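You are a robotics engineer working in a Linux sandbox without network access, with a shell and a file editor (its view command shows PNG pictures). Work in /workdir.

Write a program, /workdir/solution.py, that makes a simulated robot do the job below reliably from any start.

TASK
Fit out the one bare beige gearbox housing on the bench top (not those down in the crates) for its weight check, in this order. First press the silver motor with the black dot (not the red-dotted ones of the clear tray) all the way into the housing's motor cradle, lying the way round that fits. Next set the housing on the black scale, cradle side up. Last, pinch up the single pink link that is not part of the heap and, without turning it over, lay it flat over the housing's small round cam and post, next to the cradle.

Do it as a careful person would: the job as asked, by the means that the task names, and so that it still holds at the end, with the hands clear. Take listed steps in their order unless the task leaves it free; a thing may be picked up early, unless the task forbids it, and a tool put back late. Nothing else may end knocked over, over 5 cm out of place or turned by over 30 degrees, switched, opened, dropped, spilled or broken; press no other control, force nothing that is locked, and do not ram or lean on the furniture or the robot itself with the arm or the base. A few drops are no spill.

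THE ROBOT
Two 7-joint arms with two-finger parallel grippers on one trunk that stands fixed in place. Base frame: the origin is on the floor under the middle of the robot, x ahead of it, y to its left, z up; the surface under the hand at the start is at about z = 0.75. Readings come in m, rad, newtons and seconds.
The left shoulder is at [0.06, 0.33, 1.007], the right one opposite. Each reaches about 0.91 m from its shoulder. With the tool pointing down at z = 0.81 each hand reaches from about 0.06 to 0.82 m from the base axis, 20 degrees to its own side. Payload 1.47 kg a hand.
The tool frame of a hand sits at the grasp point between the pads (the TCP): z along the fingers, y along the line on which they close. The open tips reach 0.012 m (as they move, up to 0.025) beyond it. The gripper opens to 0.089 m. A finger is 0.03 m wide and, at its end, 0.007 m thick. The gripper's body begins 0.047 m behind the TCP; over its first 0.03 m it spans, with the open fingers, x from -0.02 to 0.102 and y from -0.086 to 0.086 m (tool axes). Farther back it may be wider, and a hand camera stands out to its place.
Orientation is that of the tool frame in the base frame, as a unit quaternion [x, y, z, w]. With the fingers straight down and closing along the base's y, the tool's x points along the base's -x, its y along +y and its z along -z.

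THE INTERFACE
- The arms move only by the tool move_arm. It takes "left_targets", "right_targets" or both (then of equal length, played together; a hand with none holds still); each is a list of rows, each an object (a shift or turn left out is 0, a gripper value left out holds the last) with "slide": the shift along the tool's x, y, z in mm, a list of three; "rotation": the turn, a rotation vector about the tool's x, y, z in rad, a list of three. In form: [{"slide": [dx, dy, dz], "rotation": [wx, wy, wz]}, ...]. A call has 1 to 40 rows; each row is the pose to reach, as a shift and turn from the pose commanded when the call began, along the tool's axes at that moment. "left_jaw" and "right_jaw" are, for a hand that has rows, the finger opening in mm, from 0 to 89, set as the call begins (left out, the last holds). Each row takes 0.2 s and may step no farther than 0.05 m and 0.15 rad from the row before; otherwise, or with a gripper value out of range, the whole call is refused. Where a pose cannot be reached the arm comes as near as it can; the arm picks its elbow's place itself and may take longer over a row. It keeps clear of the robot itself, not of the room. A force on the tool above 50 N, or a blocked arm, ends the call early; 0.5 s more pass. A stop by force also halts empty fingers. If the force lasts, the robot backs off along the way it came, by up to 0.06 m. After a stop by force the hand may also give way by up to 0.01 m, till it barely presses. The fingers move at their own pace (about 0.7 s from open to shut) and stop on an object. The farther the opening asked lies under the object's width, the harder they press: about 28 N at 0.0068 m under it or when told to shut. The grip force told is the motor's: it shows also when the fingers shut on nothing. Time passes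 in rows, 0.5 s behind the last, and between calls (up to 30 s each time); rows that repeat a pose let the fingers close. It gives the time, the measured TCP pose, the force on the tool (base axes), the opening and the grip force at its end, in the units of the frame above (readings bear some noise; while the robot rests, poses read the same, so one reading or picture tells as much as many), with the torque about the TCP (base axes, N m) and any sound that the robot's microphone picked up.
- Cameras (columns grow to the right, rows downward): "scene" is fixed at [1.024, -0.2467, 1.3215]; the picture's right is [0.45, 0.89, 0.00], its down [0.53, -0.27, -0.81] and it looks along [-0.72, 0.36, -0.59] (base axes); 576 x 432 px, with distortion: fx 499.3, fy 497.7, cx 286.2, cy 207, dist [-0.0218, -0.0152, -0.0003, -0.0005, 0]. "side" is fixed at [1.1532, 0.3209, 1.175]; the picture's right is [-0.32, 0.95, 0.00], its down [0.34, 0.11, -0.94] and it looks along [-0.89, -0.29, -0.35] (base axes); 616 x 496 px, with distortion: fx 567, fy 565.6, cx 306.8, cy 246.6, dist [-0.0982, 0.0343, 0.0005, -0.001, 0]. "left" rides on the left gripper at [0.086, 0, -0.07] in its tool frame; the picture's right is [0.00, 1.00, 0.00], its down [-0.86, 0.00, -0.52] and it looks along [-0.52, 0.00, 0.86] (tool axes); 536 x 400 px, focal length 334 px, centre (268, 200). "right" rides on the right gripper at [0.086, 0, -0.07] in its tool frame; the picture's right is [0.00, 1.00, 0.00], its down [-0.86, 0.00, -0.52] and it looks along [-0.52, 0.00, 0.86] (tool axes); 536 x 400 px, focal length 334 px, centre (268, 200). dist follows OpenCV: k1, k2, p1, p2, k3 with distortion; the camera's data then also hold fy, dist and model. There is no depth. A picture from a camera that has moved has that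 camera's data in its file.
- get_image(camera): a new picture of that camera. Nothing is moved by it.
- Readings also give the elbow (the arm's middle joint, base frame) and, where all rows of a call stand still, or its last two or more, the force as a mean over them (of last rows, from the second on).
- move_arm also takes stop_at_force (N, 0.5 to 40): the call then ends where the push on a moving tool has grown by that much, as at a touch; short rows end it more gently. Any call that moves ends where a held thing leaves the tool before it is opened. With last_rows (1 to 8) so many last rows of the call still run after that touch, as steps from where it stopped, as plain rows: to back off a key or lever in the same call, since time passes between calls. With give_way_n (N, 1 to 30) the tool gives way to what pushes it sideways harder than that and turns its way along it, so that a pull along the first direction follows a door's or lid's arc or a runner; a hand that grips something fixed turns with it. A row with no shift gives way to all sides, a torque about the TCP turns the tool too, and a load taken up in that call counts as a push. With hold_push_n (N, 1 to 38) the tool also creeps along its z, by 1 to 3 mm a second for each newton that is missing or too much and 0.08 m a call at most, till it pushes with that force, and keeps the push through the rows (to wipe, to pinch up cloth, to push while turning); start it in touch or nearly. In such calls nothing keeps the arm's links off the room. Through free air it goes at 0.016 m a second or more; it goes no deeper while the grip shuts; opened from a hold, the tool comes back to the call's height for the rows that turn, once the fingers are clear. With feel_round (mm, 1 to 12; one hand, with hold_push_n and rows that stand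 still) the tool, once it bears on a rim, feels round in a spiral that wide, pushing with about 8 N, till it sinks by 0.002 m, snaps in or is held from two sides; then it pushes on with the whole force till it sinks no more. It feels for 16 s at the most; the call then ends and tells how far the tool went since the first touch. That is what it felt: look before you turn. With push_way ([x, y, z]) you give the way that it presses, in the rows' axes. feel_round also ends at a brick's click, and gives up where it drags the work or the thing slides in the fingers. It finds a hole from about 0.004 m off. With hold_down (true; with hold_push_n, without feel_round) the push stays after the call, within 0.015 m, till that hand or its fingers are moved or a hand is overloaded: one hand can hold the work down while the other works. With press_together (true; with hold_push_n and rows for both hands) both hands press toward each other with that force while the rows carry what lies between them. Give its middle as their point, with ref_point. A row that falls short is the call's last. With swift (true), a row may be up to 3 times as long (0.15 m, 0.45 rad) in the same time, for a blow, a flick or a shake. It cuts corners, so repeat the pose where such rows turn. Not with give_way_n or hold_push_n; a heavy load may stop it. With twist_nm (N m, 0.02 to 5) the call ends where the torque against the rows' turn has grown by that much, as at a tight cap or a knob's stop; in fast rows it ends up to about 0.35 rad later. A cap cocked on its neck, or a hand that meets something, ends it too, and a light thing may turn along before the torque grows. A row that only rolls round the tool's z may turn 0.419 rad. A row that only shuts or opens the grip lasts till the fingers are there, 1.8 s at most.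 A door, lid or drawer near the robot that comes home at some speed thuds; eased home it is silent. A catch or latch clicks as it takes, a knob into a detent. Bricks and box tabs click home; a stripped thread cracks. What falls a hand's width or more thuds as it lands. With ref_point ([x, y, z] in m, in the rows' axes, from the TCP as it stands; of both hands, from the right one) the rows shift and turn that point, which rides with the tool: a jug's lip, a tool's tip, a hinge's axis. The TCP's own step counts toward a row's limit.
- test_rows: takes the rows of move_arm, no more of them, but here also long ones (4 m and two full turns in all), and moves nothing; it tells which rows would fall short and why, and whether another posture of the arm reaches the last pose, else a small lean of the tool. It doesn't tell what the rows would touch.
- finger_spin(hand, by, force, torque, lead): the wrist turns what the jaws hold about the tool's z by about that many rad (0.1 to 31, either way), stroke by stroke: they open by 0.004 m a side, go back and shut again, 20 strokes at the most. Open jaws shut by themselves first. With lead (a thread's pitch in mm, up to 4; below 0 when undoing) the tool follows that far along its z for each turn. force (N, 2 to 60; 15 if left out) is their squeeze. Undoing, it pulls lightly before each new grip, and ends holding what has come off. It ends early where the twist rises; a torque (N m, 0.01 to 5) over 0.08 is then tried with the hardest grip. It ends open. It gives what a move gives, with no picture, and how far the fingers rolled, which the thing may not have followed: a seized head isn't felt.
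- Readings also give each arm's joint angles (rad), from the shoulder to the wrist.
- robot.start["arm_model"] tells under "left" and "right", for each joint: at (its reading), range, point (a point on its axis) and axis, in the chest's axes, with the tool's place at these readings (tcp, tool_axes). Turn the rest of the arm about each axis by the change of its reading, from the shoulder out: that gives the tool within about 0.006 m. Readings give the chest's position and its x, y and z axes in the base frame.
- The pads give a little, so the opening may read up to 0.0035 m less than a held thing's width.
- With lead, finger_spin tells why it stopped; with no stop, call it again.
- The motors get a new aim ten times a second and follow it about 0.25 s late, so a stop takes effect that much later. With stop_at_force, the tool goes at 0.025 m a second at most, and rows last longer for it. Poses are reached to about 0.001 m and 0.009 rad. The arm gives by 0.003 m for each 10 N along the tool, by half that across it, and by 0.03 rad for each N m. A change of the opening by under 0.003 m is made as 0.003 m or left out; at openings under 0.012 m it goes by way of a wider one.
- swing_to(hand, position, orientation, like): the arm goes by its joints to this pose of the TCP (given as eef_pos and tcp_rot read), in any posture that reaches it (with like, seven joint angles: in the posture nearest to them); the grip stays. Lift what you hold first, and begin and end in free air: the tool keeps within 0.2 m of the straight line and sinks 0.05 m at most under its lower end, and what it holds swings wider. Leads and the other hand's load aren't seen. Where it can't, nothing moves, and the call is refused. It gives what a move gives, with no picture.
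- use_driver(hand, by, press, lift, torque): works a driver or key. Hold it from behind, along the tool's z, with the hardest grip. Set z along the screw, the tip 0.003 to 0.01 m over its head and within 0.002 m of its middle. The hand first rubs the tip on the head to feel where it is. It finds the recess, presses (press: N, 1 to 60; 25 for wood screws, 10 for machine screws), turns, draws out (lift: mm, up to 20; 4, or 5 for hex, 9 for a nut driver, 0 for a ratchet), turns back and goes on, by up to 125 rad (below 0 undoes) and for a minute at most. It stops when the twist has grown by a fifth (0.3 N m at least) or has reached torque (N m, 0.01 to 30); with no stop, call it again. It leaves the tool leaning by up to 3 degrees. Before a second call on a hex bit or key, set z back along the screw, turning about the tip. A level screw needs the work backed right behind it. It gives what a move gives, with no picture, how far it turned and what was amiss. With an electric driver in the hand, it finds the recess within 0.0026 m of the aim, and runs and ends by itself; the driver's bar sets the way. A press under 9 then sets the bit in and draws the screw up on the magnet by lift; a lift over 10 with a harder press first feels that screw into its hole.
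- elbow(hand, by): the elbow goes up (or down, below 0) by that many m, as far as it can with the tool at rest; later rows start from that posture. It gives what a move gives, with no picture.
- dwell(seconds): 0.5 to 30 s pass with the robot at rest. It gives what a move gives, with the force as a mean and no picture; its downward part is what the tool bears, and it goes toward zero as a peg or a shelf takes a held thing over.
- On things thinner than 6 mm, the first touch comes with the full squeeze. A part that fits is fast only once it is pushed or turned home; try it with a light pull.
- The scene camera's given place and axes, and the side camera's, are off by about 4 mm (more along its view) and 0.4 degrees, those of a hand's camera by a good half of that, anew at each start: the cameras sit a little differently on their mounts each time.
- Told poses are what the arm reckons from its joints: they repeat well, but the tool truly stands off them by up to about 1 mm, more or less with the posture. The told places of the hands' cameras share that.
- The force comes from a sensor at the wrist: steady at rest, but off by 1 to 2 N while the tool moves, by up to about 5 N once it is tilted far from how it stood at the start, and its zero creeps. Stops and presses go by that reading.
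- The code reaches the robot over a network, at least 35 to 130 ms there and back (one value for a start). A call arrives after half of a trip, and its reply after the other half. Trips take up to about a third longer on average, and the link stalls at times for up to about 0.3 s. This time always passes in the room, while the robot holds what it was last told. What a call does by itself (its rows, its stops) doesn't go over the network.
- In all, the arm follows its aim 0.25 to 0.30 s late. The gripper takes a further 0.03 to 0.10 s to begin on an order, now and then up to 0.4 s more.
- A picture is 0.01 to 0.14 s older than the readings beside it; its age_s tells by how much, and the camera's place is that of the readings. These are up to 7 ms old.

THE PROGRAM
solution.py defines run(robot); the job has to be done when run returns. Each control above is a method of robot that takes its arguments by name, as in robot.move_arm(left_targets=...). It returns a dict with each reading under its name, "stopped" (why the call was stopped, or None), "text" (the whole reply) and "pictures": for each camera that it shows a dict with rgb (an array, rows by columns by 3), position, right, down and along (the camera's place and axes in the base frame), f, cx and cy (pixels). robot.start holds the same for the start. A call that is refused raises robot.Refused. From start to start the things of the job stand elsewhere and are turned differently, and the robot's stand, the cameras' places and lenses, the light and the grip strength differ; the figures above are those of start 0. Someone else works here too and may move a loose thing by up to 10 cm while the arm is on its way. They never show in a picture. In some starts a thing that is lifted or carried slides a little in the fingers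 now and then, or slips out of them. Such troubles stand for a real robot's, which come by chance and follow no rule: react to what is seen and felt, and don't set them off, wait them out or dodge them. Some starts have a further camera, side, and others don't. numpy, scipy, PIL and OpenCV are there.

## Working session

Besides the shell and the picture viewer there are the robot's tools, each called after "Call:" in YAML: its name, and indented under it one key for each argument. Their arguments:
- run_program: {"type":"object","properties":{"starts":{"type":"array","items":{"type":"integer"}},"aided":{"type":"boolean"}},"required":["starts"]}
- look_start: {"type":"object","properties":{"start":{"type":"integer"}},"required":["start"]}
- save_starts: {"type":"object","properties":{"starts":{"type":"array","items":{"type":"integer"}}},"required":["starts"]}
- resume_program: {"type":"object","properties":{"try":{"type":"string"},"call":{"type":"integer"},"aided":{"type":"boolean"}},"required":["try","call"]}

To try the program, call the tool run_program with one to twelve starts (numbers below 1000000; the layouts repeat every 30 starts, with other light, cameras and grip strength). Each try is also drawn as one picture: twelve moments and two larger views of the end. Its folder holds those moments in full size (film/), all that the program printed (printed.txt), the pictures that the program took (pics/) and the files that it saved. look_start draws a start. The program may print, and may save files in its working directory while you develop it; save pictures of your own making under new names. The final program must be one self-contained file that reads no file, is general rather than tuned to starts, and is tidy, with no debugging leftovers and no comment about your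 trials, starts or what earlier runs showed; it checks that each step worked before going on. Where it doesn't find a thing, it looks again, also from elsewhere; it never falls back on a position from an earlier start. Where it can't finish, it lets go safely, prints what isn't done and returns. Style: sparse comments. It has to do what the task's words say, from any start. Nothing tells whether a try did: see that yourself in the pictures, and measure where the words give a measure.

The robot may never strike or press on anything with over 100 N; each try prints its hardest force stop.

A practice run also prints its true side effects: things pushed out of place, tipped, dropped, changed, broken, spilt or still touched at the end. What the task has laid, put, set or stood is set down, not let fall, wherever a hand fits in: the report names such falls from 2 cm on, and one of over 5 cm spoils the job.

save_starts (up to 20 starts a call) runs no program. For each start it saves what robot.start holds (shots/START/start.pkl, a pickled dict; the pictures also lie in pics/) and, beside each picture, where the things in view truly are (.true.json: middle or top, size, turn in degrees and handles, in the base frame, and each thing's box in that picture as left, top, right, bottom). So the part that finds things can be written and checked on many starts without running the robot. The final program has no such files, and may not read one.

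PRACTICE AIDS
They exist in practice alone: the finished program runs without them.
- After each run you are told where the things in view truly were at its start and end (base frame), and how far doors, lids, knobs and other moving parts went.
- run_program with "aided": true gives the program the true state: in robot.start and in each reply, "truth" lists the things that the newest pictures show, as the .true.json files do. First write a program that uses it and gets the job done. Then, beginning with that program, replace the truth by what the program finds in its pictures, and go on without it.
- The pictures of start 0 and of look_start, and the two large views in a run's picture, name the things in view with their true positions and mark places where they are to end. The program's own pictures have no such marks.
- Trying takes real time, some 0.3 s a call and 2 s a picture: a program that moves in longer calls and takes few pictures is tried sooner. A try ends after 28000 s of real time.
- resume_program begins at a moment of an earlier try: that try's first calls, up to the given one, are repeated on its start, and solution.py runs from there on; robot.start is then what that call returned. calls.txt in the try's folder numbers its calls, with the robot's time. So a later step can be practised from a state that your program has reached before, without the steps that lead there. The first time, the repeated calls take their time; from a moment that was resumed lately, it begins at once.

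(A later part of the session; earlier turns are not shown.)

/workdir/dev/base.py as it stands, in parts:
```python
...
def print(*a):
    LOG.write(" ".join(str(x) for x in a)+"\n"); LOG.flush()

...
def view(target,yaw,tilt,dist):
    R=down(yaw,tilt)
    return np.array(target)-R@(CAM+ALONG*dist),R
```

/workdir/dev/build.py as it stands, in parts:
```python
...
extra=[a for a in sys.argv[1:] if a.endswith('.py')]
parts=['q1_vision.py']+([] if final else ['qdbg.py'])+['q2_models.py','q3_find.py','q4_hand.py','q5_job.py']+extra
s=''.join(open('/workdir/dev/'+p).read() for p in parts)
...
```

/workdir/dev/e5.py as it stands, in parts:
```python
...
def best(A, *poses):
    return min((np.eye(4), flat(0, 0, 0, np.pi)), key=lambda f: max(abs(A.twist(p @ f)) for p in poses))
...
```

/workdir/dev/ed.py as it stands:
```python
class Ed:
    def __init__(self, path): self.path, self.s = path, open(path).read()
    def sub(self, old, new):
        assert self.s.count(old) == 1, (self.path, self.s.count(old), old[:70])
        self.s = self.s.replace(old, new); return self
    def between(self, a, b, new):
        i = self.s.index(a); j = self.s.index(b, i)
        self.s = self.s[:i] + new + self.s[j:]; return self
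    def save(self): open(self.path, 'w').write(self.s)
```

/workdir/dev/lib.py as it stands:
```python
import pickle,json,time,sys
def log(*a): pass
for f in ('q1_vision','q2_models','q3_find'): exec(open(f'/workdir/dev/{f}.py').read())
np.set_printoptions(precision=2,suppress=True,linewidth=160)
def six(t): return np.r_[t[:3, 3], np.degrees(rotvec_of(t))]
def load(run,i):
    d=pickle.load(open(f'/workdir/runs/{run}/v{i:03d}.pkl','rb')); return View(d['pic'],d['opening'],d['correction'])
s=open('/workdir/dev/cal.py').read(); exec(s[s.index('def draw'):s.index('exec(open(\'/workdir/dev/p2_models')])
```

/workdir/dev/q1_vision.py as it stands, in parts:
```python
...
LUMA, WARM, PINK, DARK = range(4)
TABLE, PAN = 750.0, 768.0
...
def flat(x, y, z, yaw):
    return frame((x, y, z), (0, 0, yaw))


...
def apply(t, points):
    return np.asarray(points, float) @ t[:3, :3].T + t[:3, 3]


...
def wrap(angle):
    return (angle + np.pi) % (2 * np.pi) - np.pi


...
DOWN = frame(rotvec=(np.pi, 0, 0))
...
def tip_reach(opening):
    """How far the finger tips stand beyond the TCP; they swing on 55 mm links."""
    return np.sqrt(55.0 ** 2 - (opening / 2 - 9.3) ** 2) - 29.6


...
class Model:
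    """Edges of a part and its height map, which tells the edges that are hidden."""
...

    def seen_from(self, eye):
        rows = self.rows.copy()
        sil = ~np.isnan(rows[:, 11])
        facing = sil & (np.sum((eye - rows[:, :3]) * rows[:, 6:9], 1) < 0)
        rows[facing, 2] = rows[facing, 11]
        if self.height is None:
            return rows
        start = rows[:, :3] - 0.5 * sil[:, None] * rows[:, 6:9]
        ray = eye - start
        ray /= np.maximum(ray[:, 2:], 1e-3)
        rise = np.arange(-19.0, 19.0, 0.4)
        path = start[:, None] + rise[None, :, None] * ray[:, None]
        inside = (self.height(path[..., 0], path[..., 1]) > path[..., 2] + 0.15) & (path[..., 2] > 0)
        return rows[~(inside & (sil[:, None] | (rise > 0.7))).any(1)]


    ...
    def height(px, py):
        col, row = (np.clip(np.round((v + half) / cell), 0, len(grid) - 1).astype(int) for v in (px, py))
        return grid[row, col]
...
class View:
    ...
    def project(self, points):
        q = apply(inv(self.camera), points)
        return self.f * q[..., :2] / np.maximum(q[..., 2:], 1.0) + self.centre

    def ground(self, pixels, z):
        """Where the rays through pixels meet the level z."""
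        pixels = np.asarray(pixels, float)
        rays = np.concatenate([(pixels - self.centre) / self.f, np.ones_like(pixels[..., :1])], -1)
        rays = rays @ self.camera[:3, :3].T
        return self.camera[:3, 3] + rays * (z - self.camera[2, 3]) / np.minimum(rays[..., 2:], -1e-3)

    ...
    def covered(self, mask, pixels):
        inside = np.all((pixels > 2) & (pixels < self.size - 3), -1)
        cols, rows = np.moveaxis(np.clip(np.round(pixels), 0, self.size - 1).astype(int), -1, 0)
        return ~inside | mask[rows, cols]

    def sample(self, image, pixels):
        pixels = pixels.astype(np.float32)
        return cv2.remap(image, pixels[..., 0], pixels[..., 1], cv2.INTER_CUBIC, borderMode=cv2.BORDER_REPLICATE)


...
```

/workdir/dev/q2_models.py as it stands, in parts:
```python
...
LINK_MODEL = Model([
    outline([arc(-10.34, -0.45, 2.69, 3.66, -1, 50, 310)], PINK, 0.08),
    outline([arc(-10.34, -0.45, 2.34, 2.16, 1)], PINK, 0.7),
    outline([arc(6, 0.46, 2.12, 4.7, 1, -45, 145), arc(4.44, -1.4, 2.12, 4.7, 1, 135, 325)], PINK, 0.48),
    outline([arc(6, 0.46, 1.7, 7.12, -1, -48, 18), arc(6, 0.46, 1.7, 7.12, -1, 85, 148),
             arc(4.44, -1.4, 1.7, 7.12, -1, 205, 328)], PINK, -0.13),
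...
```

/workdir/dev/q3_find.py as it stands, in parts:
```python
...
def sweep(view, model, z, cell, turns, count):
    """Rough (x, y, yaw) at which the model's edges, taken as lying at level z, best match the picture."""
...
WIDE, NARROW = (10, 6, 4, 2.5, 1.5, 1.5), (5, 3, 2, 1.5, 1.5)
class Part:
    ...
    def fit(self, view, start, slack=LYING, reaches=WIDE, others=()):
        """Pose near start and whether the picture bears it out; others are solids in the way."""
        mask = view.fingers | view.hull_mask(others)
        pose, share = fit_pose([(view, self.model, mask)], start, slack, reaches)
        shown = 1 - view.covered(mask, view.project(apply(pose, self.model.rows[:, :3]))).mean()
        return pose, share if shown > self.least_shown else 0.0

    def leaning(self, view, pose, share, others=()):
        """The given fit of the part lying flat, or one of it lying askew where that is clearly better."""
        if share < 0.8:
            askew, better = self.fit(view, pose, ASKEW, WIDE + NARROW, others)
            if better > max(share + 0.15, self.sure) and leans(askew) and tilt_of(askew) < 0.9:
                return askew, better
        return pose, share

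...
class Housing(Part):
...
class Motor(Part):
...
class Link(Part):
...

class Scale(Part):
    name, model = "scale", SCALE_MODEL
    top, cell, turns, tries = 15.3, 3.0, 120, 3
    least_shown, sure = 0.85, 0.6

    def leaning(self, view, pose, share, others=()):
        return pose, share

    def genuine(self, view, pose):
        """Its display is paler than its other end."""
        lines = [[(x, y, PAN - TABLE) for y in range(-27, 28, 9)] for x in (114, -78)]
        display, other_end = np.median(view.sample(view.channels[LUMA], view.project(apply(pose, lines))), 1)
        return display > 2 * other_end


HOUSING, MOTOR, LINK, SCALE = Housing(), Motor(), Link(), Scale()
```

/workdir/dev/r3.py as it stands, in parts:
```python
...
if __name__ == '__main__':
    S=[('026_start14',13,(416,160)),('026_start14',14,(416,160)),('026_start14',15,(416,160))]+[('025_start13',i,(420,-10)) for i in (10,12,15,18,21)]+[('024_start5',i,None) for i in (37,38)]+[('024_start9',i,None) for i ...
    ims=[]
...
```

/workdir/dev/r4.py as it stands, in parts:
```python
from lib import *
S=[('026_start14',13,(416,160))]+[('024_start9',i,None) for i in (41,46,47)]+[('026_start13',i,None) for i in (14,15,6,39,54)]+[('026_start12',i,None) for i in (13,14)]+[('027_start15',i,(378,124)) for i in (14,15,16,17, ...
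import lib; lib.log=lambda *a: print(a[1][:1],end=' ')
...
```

View /workdir/dev/a.png

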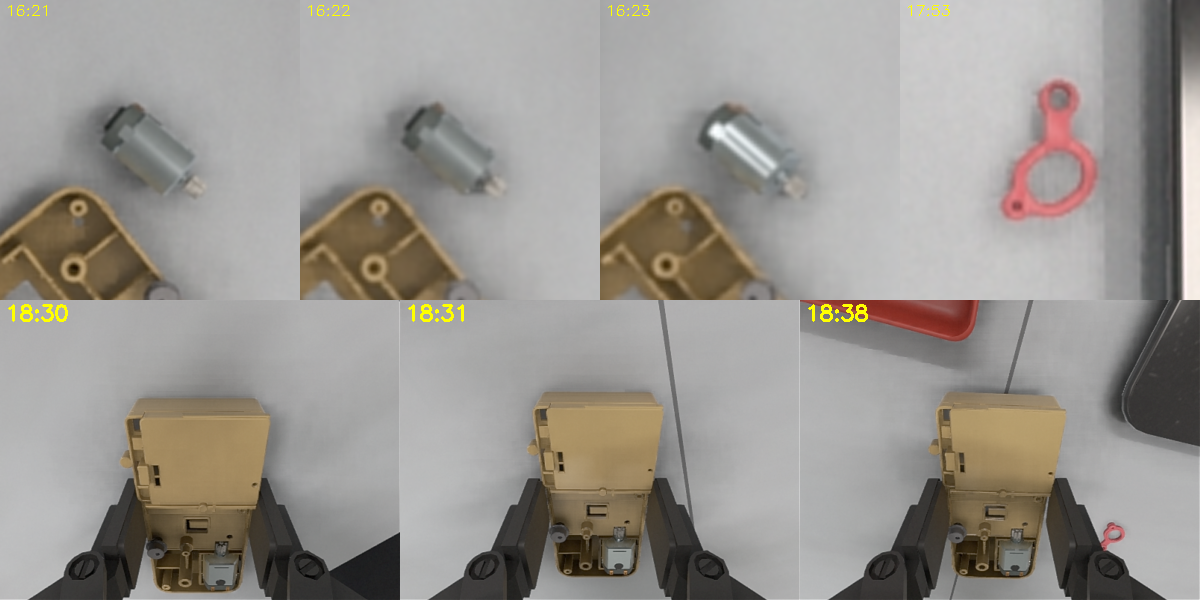

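```bash
cd /workdir/dev; awk '/RES slide housing/{f=1} f' ../runs/028_start18/log.txt | grep -v "spot\|seated\|^ " | head -62 | cut -c1-150; grep "RES scale" ../runs/028_start18/log.txt; awk '/RES slide link/{c=4} c&&c--' ../runs/028_start18/log.txt | cut -c1-120 | head -30
```

```text
RES slide housing [512.5  -10.61 750.     0.     0.   118.55] [-34.92  33.7    0.  ]
step right [513.2  -5.4 786.7] -44 jaw None 0.00 17.70 0.30 stopped in row 23 (right hand): the force on the tool changed by as much as was asked; the
step right [480.8  28.7 786.2] -44 jaw None 0.00 17.20 7.60 
step right [478.7  28.4 807.9] -44 jaw None 0.00 17.00 -0.20 
step right [478.6  28.  875. ] -44 jaw None 0.00 17.40 -0.10 
step right [ 330.9 -430.3  950.4] 0 jaw None 0.00 17.10 -0.20 
step left [435.4  14.5 874.9] 0 jaw 89 88.80 0.10 -0.10 
step left [435.2  13.5 865.8] 0 jaw 89 88.80 0.00 -0.20 
look 47 left
RES found housing [479.33  24.36 750.     0.     0.   119.43] 0.00
step left [435.1  13.8 874.8] 0 jaw None 88.80 0.00 -0.10 
step left [487.3  24.5 874.5] 29 jaw 68.00 68.00 0.00 0.40 
step left [487.2  24.6 802.8] 29 jaw 68.00 68.00 0.10 0.40 
look 48 left
follow housing [479.35  24.01 748.96   0.05   0.04 119.34] 0.83
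RES inspect [479.35  24.01 748.96   0.05   0.04 119.34] dict_values([np.True_, np.False_, False])
step left [486.7  25.1 875.3] 30 jaw None 68.00 0.10 -0.20 
step left [330.4 430.5 948.9] 0 jaw None 68.00 0.10 0.10 
step right [ 588.6 -120.   963.9] 0 jaw 89 88.80 0.10 0.40 
look 49 right
RES scale [ 626.12 -119.58  750.3    -0.01    0.01   -0.03]
step right [486.8  24.5 875.3] 30 jaw 68.00 67.60 0.10 0.10 
step right [487.4  25.  801.4] 29 jaw 68.00 67.60 0.20 -0.10 
look 50 right
follow housing [479.34  23.59 750.81   0.11   0.05 119.39] 0.88
step right [487.6  24.5 776.6] 29 jaw None 67.60 0.10 -0.10 
step right [487.4  24.6 776.6] 29 jaw 43.00 51.90 19.50 0.10 
look 51 right
RES picked housing 51.90 19.50 [-0.22  0.44 -0.64  0.12 -0.03  0.  ] 0.78
step right [516.6 -19.1 804.6] 45 jaw None 51.90 19.70 -0.60 
look 52 right
hold [ 0.04  0.21 -0.19  0.06 -0.12 -0.04] 0.82
step right [574.4 -65.1 804.3] 68 jaw None 51.90 19.70 -0.60 
look 53 right
hold [-0.33 -0.05 -0.31 -0.19  0.2  -0.09] 0.85
step right [ 630.3 -111.3  807.8] 90 jaw None 51.90 19.70 -0.70 
look 54 right
hold [-0.07 -0.27 -0.55  0.07 -0.01 -0.05] 0.86
step right [ 630.7 -111.2  794.5] 90 jaw None 51.90 19.80 -0.20 stopped in row 12 (right hand): the force on the tool changed by as much as was asked;
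step right [ 630.8 -111.3  794.5] 90 jaw 68.00 68.50 0.00 -0.50 
step right [ 630.  -111.1  821.6] 90 jaw None 68.50 0.00 -0.20 
step right [ 629.4 -112.4  820.6] 90 jaw 68.00 68.50 0.10 -0.50 
look 55 right
follow housing [ 627.23 -118.76  768.74   -0.08   -0.08 -179.71] 0.86
RES inspect [ 627.23 -118.76  768.74   -0.08   -0.08 -179.71] dict_values([np.True_, True, False])
step right [ 628.8 -112.9  874.8] 90 jaw None 68.50 0.00 -0.40 
step right [ 330.1 -429.4  951.9] 0 jaw None 68.50 0.00 -0.10 
step left [363.2 149.1 985.2] 0 jaw 89 88.80 0.00 -0.10 
look 56 left
RES found link [444.19 -85.29 750.     0.     0.   -11.1 ] 0.00
step left [330.4 430.7 949.6] 0 jaw None 88.80 0.00 -0.20 
step right [445.9 -85.9 875.1] 98 jaw 36.00 36.40 0.10 0.10 
step right [445.5 -86.8 802.1] 97 jaw 36.00 36.40 0.00 -0.50 
look 57 right
follow link [444.72 -88.06 749.87   0.     0.01 -11.25] 0.95
step right [446.8 -88.4 776.6] 98 jaw None 36.40 0.00 0.20 
step right [446.9 -88.4 774.4] 97 jaw None 36.40 0.00 0.40 stopped in row 4 (right hand): the force on the tool changed by as much as was asked; the 
step right [447.  -88.3 774.3] 98 jaw None 36.40 0.30 2.50 
step right [446.6 -88.  774.7] 98 jaw 20.20 29.30 18.70 5.30 
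look 58 right
RES picked link 29.30 18.70 [ 0.82 -0.89  0.    0.   -0.   -0.02] 0.94
step right [ 500.8 -106.5  793.9] 43 jaw None 29.30 18.70 -0.30 
RES scale [ 626.21 -119.75  750.32    0.04    0.01    0.01]
RES scale [ 626.32 -119.72  749.72   -0.01   -0.01   -0.01]
RES scale [ 626.52 -119.41  750.09    0.02    0.02    0.01]
RES scale [ 626.13 -119.48  750.06    0.01   -0.02   -0.06]
RES scale [ 626.12 -119.58  750.3    -0.01    0.01   -0.03]
RES slide link [ 515.15 -103.71  772.4    -6.62  -37.34 -104.68] [-20.52   2.88  -0.  ]
step right [ 505.9 -102.2  790.2] -8 jaw None 0.00 18.20 0.00 
step right [ 505.5 -102.1  817.3] -8 jaw None 0.00 18.80 -0.20 
step right [ 505.2 -102.5  874.7] -8 jaw None 0.00 18.30 0.10 
RES slide link [ 514.18 -101.77  753.98    3.7    28.19 -105.31] [-19.42  -0.4   -0.  ]
step right [ 506.7 -104.3  777.3] 1 jaw None 0.00 16.90 0.80 stopped in row 24 (right hand): the force on the tool chang
step right [ 487.  -103.8  777.3] 1 jaw None 0.00 15.60 3.30 
step right [ 486.1 -104.8  802.5] 1 jaw None 0.00 15.50 -0.30 
RES slide link [ 495.   -100.93  770.39    5.51   36.26 -102.08] [29.77  2.43  0.  ]
step right [ 503.  -102.6  787. ] 5 jaw None 0.00 18.00 0.40 
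step right [ 503.1 -101.9  813.8] 5 jaw None 0.00 18.40 0.30 
step right [ 502.5 -103.3  873.4] 5 jaw None 0.00 18.30 -0.60 
RES slide link [ 495.16 -101.17  754.38    2.21   29.55 -104.6 ] [29.7   1.49  0.  ]
step right [ 502.6 -103.   777.6] 3 jaw None 0.00 16.70 0.60 stopped in row 25 (right hand): the force on the tool chang
step right [ 529.9 -101.2  777.1] 3 jaw None 0.00 16.30 2.90 
step right [ 532.3 -101.1  803.8] 3 jaw None 0.00 17.20 -0.10 
RES slide link [ 519.05 -100.33  770.65    9.31   34.86  -98.98] [-25.23  -2.63  -0.  ]
step right [ 511.3 -103.2  786.3] 6 jaw None 0.00 17.50 -0.10 
step right [ 511.6 -103.3  813.2] 6 jaw None 0.00 17.10 0.20 
step right [ 511.3 -103.7  875.3] 6 jaw None 0.00 18.20 0.10 
RES slide link [ 520.08 -100.21  770.32    9.9    33.98  -99.68] [-26.46  -2.78  -0.  ]
step right [ 512.7 -102.9  787.1] 6 jaw None 0.00 15.10 -0.10 
step right [ 512.1 -103.3  813.5] 6 jaw None 0.00 15.50 0.10 
step right [ 512.6 -102.8  875.3] 6 jaw None 0.00 15.60 -0.20 
RES slide link [ 521.67 -100.2   754.13    3.01   28.3  -103.3 ] [-28.38  -2.74  -0.  ]
step right [ 514.4 -102.4  778. ] 6 jaw None 0.00 18.90 0.70 stopped in row 25 (right hand): the force on the tool chang
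step right [ 485.9 -104.8  777.7] 6 jaw None 0.00 19.00 3.50 
step right [ 485.1 -105.5  802.8] 6 jaw None 0.00 18.30 0.00 
RES slide link [ 493.97 -102.52  770.22    3.83   37.24 -100.23] [30.84  5.45  0.  ]
step right [ 501.5 -103.7  786.4] 10 jaw None 0.00 19.10 0.30 
```

```bash
cd /workdir/dev; python - <<'EOF'
from ed import Ed
e = Ed('q1_vision.py')
e.sub('''    def seen_from(self, eye):''', '''    def mirrored(self):
        return Model([self.rows * (1, -1, 1, 1, -1, 1, 1, -1, 1, 1, 1, 1)], lambda x, y: self.height(x, -y))

    def seen_from(self, eye):''').save()
e = Ed('q3_find.py')
e.sub('''class Scale(Part):''', '''class OverturnedLink(Link):
    model = LINK_MODEL.mirrored()
    blocks = [(-14.2, 14, -9.6, 8.7, 0, 2.7)]
    grip = flat(1.79, 0.75, tip_reach(35), np.pi / 2 - 0.329) @ DOWN


class Scale(Part):''').sub("HOUSING, MOTOR, LINK, SCALE = Housing(), Motor(), Link(), Scale()", "HOUSING, MOTOR, LINK, OVERTURNED, SCALE = Housing(), Motor(), Link(), OverturnedLink(), Scale()").save()
EOF
cat > r5.py <<'EOF'
from lib import *
for run,idx,z in (('028_start15',(59,60,61,62,73),768),('028_start17',(53,54,55,63),750),('028_start18',(61,62,65),750),('028_start18',(56,57),750),('027_start14',(49,),768),('027_start12',(53,45),768)):
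    for i in idx:
        v=load(run,i); out=[]
        for P in (LINK,OVERTURNED):
            F=[P.fit(v,flat(x,y,z,w),reaches=NARROW) for x,y,w in sweep(v,P.model,z+P.top,P.cell,P.turns,P.tries)]
            p,s=max(F,key=lambda f:f[1]); out+= [round(s,2), round(P.leaning(v,p,s)[1],2), six(p)[[0,1,2,5]]]
        print(run,i,round(v.camera[2,3]-750),*out)
EOF
python r5.py
```

```text
028_start15 59 225 0.61 0.61 [ 590.38 -128.02  768.77  175.44] 0.92 0.92 [ 584.6  -122.18  770.25  -85.05]
028_start15 60 326 0.58 0.58 [ 590.12 -128.09  768.17  175.97] 0.79 0.95 [ 584.81 -122.33  768.62  -86.69]
028_start15 61 225 0.65 0.65 [ 590.54 -128.27  768.79  174.14] 1.0 1.0 [ 584.49 -122.11  769.01  -85.18]
028_start15 62 327 0.66 0.66 [ 590.27 -128.39  768.16  175.07] 0.93 0.93 [ 584.16 -122.35  768.35  -84.35]
028_start15 73 327 0.57 0.57 [ 566.45 -129.64  768.14  175.78] 0.83 0.83 [ 560.97 -123.71  768.66  -86.05]
028_start17 53 220 0.64 0.64 [ 467.92 -116.18  750.66  165.75] 0.97 0.97 [ 462.8  -109.2   751.02  -93.12]
028_start17 54 320 0.61 0.61 [ 467.58 -116.36  750.22  167.15] 0.88 0.88 [ 462.43 -109.56  750.7   -92.05]
028_start17 55 220 0.65 0.65 [ 468.18 -116.    750.57  166.44] 0.99 0.99 [ 463.02 -109.12  750.41  -92.78]
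028_start17 63 220 0.65 0.65 [ 454.63 -118.31  750.55  162.59] 0.98 0.98 [ 449.86 -111.02  751.07  -96.16]
028_start18 61 223 0.64 0.64 [ 516.61 -110.24  750.65  147.08] 0.99 0.99 [ 514.1  -102.07  751.05 -112.55]
028_start18 62 324 0.62 0.62 [ 516.39 -110.06  750.22  147.53] 0.89 0.89 [ 513.95 -102.06  750.94 -112.31]
028_start18 65 223 0.64 0.64 [ 497.31 -109.65  750.81  147.45] 0.98 0.98 [ 494.68 -101.46  751.06 -111.67]
028_start18 56 342 0.84 0.84 [444.26 -85.63 749.51 -11.1 ] 0.58 0.58 [444.09 -86.41 749.97 -12.61]
028_start18 57 126 0.94 0.94 [444.72 -88.12 749.78 -11.23] 0.6 0.6 [450.15 -94.43 750.38  90.12]
027_start14 49 218 0.74 0.74 [509.33 -65.71 770.18 118.06] 0.52 0.52 [ 510.72  -57.4   768.04 -142.42]
027_start12 53 218 0.91 0.91 [ 566.98 -130.52  769.09  178.91] 0.57 0.57 [ 560.75 -125.14  768.5   -81.61]
027_start12 45 337 0.72 0.92 [428.06 -71.9  767.25  41.35] 0.53 0.73 [429.51 -71.99 767.91  38.76]
```

```bash
cd /workdir/dev; cat > r6.py <<'EOF'
from lib import *
def tumbled(view, variant):
    luma = np.log(view.channels[LUMA].clip(5))
    r,g,b=np.moveaxis(view.rgb,-1,0)
    images = (luma, ((g+b)/2-r) / np.exp(luma), np.abs(luma - cv2.GaussianBlur(luma, (0, 0), 2)))
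    grid = np.stack(np.meshgrid(*[np.arange(-90.0, 90)] * 2, 12), -1)[:, :, 0]
    def patch(image, x, y, width, length):
        return np.roll(cv2.blur(image, (width, length)), (-y, -x), (0, 1))
    found = []
    for yaw in np.radians(np.arange(0, 360, 5)):
        points = apply(flat(*view.ground(view.centre,TABLE), yaw), grid)
        pixels = view.project(points)
        light, blue, rough = (view.sample(image, pixels) for image in images)
        cap = np.maximum(*[patch(light, x, 13, 5, 3) for x in (-4, 4)])
        beyond = np.maximum(patch(light, 0, 20, 13, 3) - cap, -patch(blue, 0, 20, 13, 3))
        signs = np.array([(patch(light, 0, 6, 13, 5) - cap) / 0.5, beyond / 0.4,
                 np.minimum(patch(blue, 0, 5, 13, 7),patch(blue, 0, -3, 13, 7)) / 0.04, patch(rough, 0, -14, 3, 7) / 0.12,
                 np.abs(patch(blue, 0, 13, 13, 3)) < 0.2, patch(rough,0,1,15,19)/0.04,
                 patch(view.covered(view.fingers, pixels).astype(np.float32), 0, 0, 15, 37) < 0.1])
        score = np.prod(np.clip(signs, 0, 1), 0)
        k=score.argmax()
        found.append((score.max(), *points.reshape(-1, 3)[k, :2], yaw, *signs.reshape(len(signs),-1)[:,k]))
    found = np.array(found); best = found[found[:, 0].argmax()]
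    offsets = np.c_[found[:, 1:3] - best[1:3], wrap(found[:, 3] - best[3])]
    weights = found[:, 0] ** 2 * np.all(np.abs(offsets) < (8, 8, 0.5), 1)
    x, y, yaw = best[1:4] + np.average(offsets, 0, weights)
    return np.r_[best[0],x,y,np.degrees(yaw),best[4:-1]]
P=[('028_start16',(21,22,23,16,17,14)),('026_start14',(13,14)),('024_start5',(38,)),('026_start13',(14,15)),('026_start12',(13,)),('027_start15',(14,15,16,20,24,28,32,36,40))]
N=[('026_start13',(3,6,39,47)),('028_start17',(53,54,3,6)),('028_start18',(3,6,61)),('028_start16',(3,6))]
for name,S in (('pos',P),('neg',N)):
    for run,idx in S:
        for i in idx: print(name,run,i,tumbled(load(run,i),0))
EOF
python r6.py; cd ../runs; grep -h "follow link\|picked link\|seated? link" 02[678]*/log.txt | awk '{print $1,$2,$3,$NF}' | awk '{k=$1=="follow"?"follow":$2; if($NF>0.3) a[k]=a[k]" "$NF} END{for(k in a) print k,a[k]}'
```

```text
pos 028_start16 21 [  0.51 329.75 208.22  54.26   0.8    1.5    0.73   0.89   1.     1.26]
pos 028_start16 22 [  0.48 329.73 208.27  52.78   0.73   1.39   0.71   0.92   1.     1.63]
pos 028_start16 23 [  0.19 329.92 209.25 192.86   0.6    0.53   0.77   0.79   1.     2.96]
pos 028_start16 16 [  0.31 274.76 127.27 255.83   0.68   0.86   0.55   0.96   1.     3.2 ]
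pos 028_start16 17 [  0.5  275.12 126.88 260.37   0.81   0.87   0.72   1.43   1.     4.03]
pos 028_start16 14 [  0.91 279.36 125.12  63.25   1.     1.46   0.91   1.62   1.     2.44]
pos 026_start14 13 [  1.   395.5  153.61 115.86   1.01   1.64   1.     1.38   1.     1.79]
pos 026_start14 14 [  1.   396.09 153.44 114.86   1.24   1.02   1.06   1.29   1.     1.77]
pos 024_start5 38 [  1.   404.9  209.05 351.06   1.07   1.54   1.05   1.01   1.     1.17]
pos 026_start13 14 [  0.8  431.75 184.46 322.56   1.05   1.03   0.8    1.36   1.     2.85]
pos 026_start13 15 [  0.63 448.79 144.2  314.74   1.08   1.12   0.63   1.72   1.     3.46]
pos 026_start12 13 [  0.7  384.1   82.75 107.88   1.     1.2    0.7    1.18   1.     1.91]
pos 027_start15 14 [  1.   363.83 121.5   47.73   1.02   1.33   1.03   1.99   1.     1.39]
pos 027_start15 15 [  0.94 372.8  124.98  87.29   1.24   1.34   0.94   1.2    1.     1.44]
pos 027_start15 16 [  0.43 372.01 124.3   61.43   1.22   1.55   0.43   1.39   1.     1.58]
pos 027_start15 20 [  0.46 376.1  124.76  63.92   1.38   1.64   0.46   1.19   1.     1.64]
pos 027_start15 24 [  0.15 376.63 122.9   69.16   0.97   1.44   0.16   0.94   1.     1.43]
pos 027_start15 28 [  0.29 379.15 123.49  90.46   1.3    1.19   0.29   2.44   1.     1.8 ]
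pos 027_start15 32 [  0.26 384.42 126.48  89.87   1.44   1.23   0.26   1.33   1.     1.43]
pos 027_start15 36 [  0.25 384.39 126.12  89.55   1.29   1.28   0.25   1.05   1.     1.4 ]
pos 027_start15 40 [  0.35 389.29 128.6   92.24   1.24   1.16   0.35   2.46   1.     1.43]
neg 026_start13 3 [   0.07  561.38 -162.87  123.89    2.37    1.56    0.08    1.1     1.      0.84]
neg 026_start13 6 [  0.05 439.78  86.73  91.61   1.16   0.78   0.07   0.9    1.     3.61]
neg 026_start13 39 [  0.06 421.88  64.4   80.03   0.36   1.11   0.17   1.16   1.     1.5 ]
neg 026_start13 47 [  0.   322.19 234.19 355.     1.01   1.23   0.2    0.08   1.     0.17]
neg 028_start17 53 [  0.01 477.21 -77.71 227.4    0.39   1.07   0.22   0.1    1.     1.03]
neg 028_start17 54 [  0.01 476.66 -73.6  232.86   0.5    1.07   0.15   0.09   1.     1.17]
neg 028_start17 3 [  0.05 588.87 -30.47  85.     0.47   0.92   0.13   1.66   1.     2.81]
neg 028_start17 6 [  0.01 435.78  42.54 150.03   0.36   1.     0.41   0.04   1.     3.48]
neg 028_start18 3 [   0.08  584.75 -213.68  120.      1.11    0.87    0.1     1.72    1.      0.93]
neg 028_start18 6 [  0.   305.54 173.69 220.53   0.35   1.1    0.15   0.09   1.     0.29]
neg 028_start18 61 [   0.03  587.31 -211.99   85.      0.67    0.53    0.08    2.04    1.      2.42]
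neg 028_start16 3 [  0.06 644.92 -32.7   68.92   0.77   1.4    0.07   1.5    1.     1.1 ]
neg 028_start16 6 [  0.   462.29 246.37  15.     1.11   0.84   0.07   0.03   1.     0.07]
picked  0.84 0.75 0.90 0.81 0.83 0.74 0.88 0.84 0.94
seated?  0.77 0.80 0.84
follow  0.95 0.89 0.97 0.90 0.98 0.87 0.97 0.97 0.95
```

```bash
cd /workdir/dev; python - <<'EOF'
from ed import Ed
e=Ed('r6.py')
e.sub("images = (luma, ((g+b)/2-r) / np.exp(luma), np.abs(luma - cv2.GaussianBlur(luma, (0, 0), 2)))","blue=((g+b)/2-r) / np.exp(luma); images = (luma, blue, np.abs(luma - cv2.GaussianBlur(luma, (0, 0), 2))*(blue>-0.14))")
e.sub("np.prod(np.clip(signs, 0, 1), 0)","np.prod(np.tanh(signs.clip(0)*np.array([1,1,1,.7,9,1.5,9])[:,None,None]), 0)")
e.sub("beyond = np.maximum(patch(light, 0, 20, 13, 3) - cap, -patch(blue, 0, 20, 13, 3))","beyond = np.maximum(patch(light, 0, 20, 13, 3) - cap, -patch(blue, 0, 20, 13, 3))")
e.sub("np.abs(patch(blue, 0, 13, 13, 3)) < 0.2, patch(rough,0,1,15,19)/0.04,","np.abs(patch(blue, 0, 13, 13, 3)) < 0.12, patch(rough,0,1,15,19)*0+1,")
e.save()
EOF
python r6.py | cut -c1-110
```

```text
pos 028_start16 21 [  0.19 329.52 208.39  54.54   0.8    1.5    0.73   0.89   1.     1.  ]
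pos 028_start16 22 [  0.18 329.6  208.11  52.55   0.91   1.64   0.49   1.13   1.     1.  ]
pos 028_start16 23 [  0.04 329.27 210.07  90.84   0.67   1.37   0.92   0.19   1.     1.  ]
pos 028_start16 16 [  0.01 275.39 128.43 246.58   0.71   0.86   0.48   0.12   1.     1.  ]
pos 028_start16 17 [  0.01 275.32 128.63 245.21   0.48   0.88   0.78   0.06   1.     1.  ]
pos 028_start16 14 [  0.12 280.   124.91  68.24   0.91   1.43   0.41   0.88   1.     1.  ]
pos 026_start14 13 [  0.43 395.31 154.2  117.4    1.32   1.26   1.03   1.73   1.     1.  ]
pos 026_start14 14 [  0.48 395.72 153.82 117.52   1.43   1.4    1.02   1.93   1.     1.  ]
pos 024_start5 38 [  0.31 405.26 209.21 350.68   1.07   1.54   1.05   1.01   1.     1.  ]
pos 026_start13 14 [  0.28 431.86 184.26 323.87   0.93   1.22   0.8    1.43   1.     1.  ]
pos 026_start13 15 [  0.27 448.74 144.33 313.56   1.08   1.12   0.63   1.72   1.     1.  ]
pos 026_start12 13 [  0.2  384.    83.74 119.98   0.71   1.17   0.76   1.23   1.     1.  ]
pos 027_start15 14 [  0.44 365.17 122.28  84.44   1.24   1.66   0.99   1.65   1.     1.  ]
pos 027_start15 15 [  0.4  372.22 124.64  77.27   1.45   1.59   0.79   1.64   1.     1.  ]
pos 027_start15 16 [  0.21 372.21 124.31  63.17   1.12   1.54   0.42   1.63   1.     1.  ]
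pos 027_start15 20 [  0.21 375.62 124.68  64.55   1.38   1.64   0.46   1.15   1.     1.  ]
pos 027_start15 24 [  0.07 376.6  122.69  64.39   1.39   1.54   0.14   1.24   1.     1.  ]
pos 027_start15 28 [  0.09 379.09 123.04  70.11   1.33   1.41   0.2    1.02   1.     1.  ]
pos 027_start15 32 [  0.08 384.14 126.18  73.29   1.47   1.32   0.18   1.1    1.     1.  ]
pos 027_start15 36 [  0.07 384.21 125.92  76.47   1.22   1.37   0.2    0.84   1.     1.  ]
pos 027_start15 40 [  0.1  389.29 128.19  76.17   0.85   1.29   0.28   1.17   1.     1.  ]
neg 026_start13 3 [   0.05  560.95 -163.4   124.15    2.39    1.91    0.09    1.17    1.      1.  ]
neg 026_start13 6 [  0.04 348.19 207.67 215.14   0.38   1.08   0.17   2.04   1.     1.  ]
neg 026_start13 39 [  0.07 590.49  27.23 329.9    2.43   0.97   0.16   1.04   1.     1.  ]
neg 026_start13 47 [  0.01 352.61 230.09  63.01   1.97   0.98   0.23   0.07   1.     1.  ]
neg 028_start17 53 [   0.    359.3  -125.12   66.72    1.71    0.73    0.23    0.05    1.      1.  ]
neg 028_start17 54 [  0.   383.02 -50.84  80.     3.86   1.09   0.14   0.06   1.     1.  ]
neg 028_start17 3 [  0.03 588.87 -30.47  85.     0.47   0.92   0.13   1.66   1.     1.  ]
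neg 028_start17 6 [  0.   441.78  36.66  65.     0.54   0.33   0.66   0.04   1.     1.  ]
neg 028_start18 3 [   0.06  688.11 -217.82  165.17    1.82    1.05    0.12    1.38    1.      1.  ]
neg 028_start18 6 [  0.   307.91 179.91 217.98   0.51   1.33   0.12   0.07   1.     1.  ]
neg 028_start18 61 [   0.02  587.31 -211.99   85.      0.67    0.53    0.08    2.04    1.      1.  ]
neg 028_start16 3 [  0.04 665.93 -24.91 191.55   0.52   0.64   0.19   2.11   1.     1.  ]
neg 028_start16 6 [  0.   462.29 246.37  15.     1.11   0.84   0.07   0.03   1.     1.  ]
```

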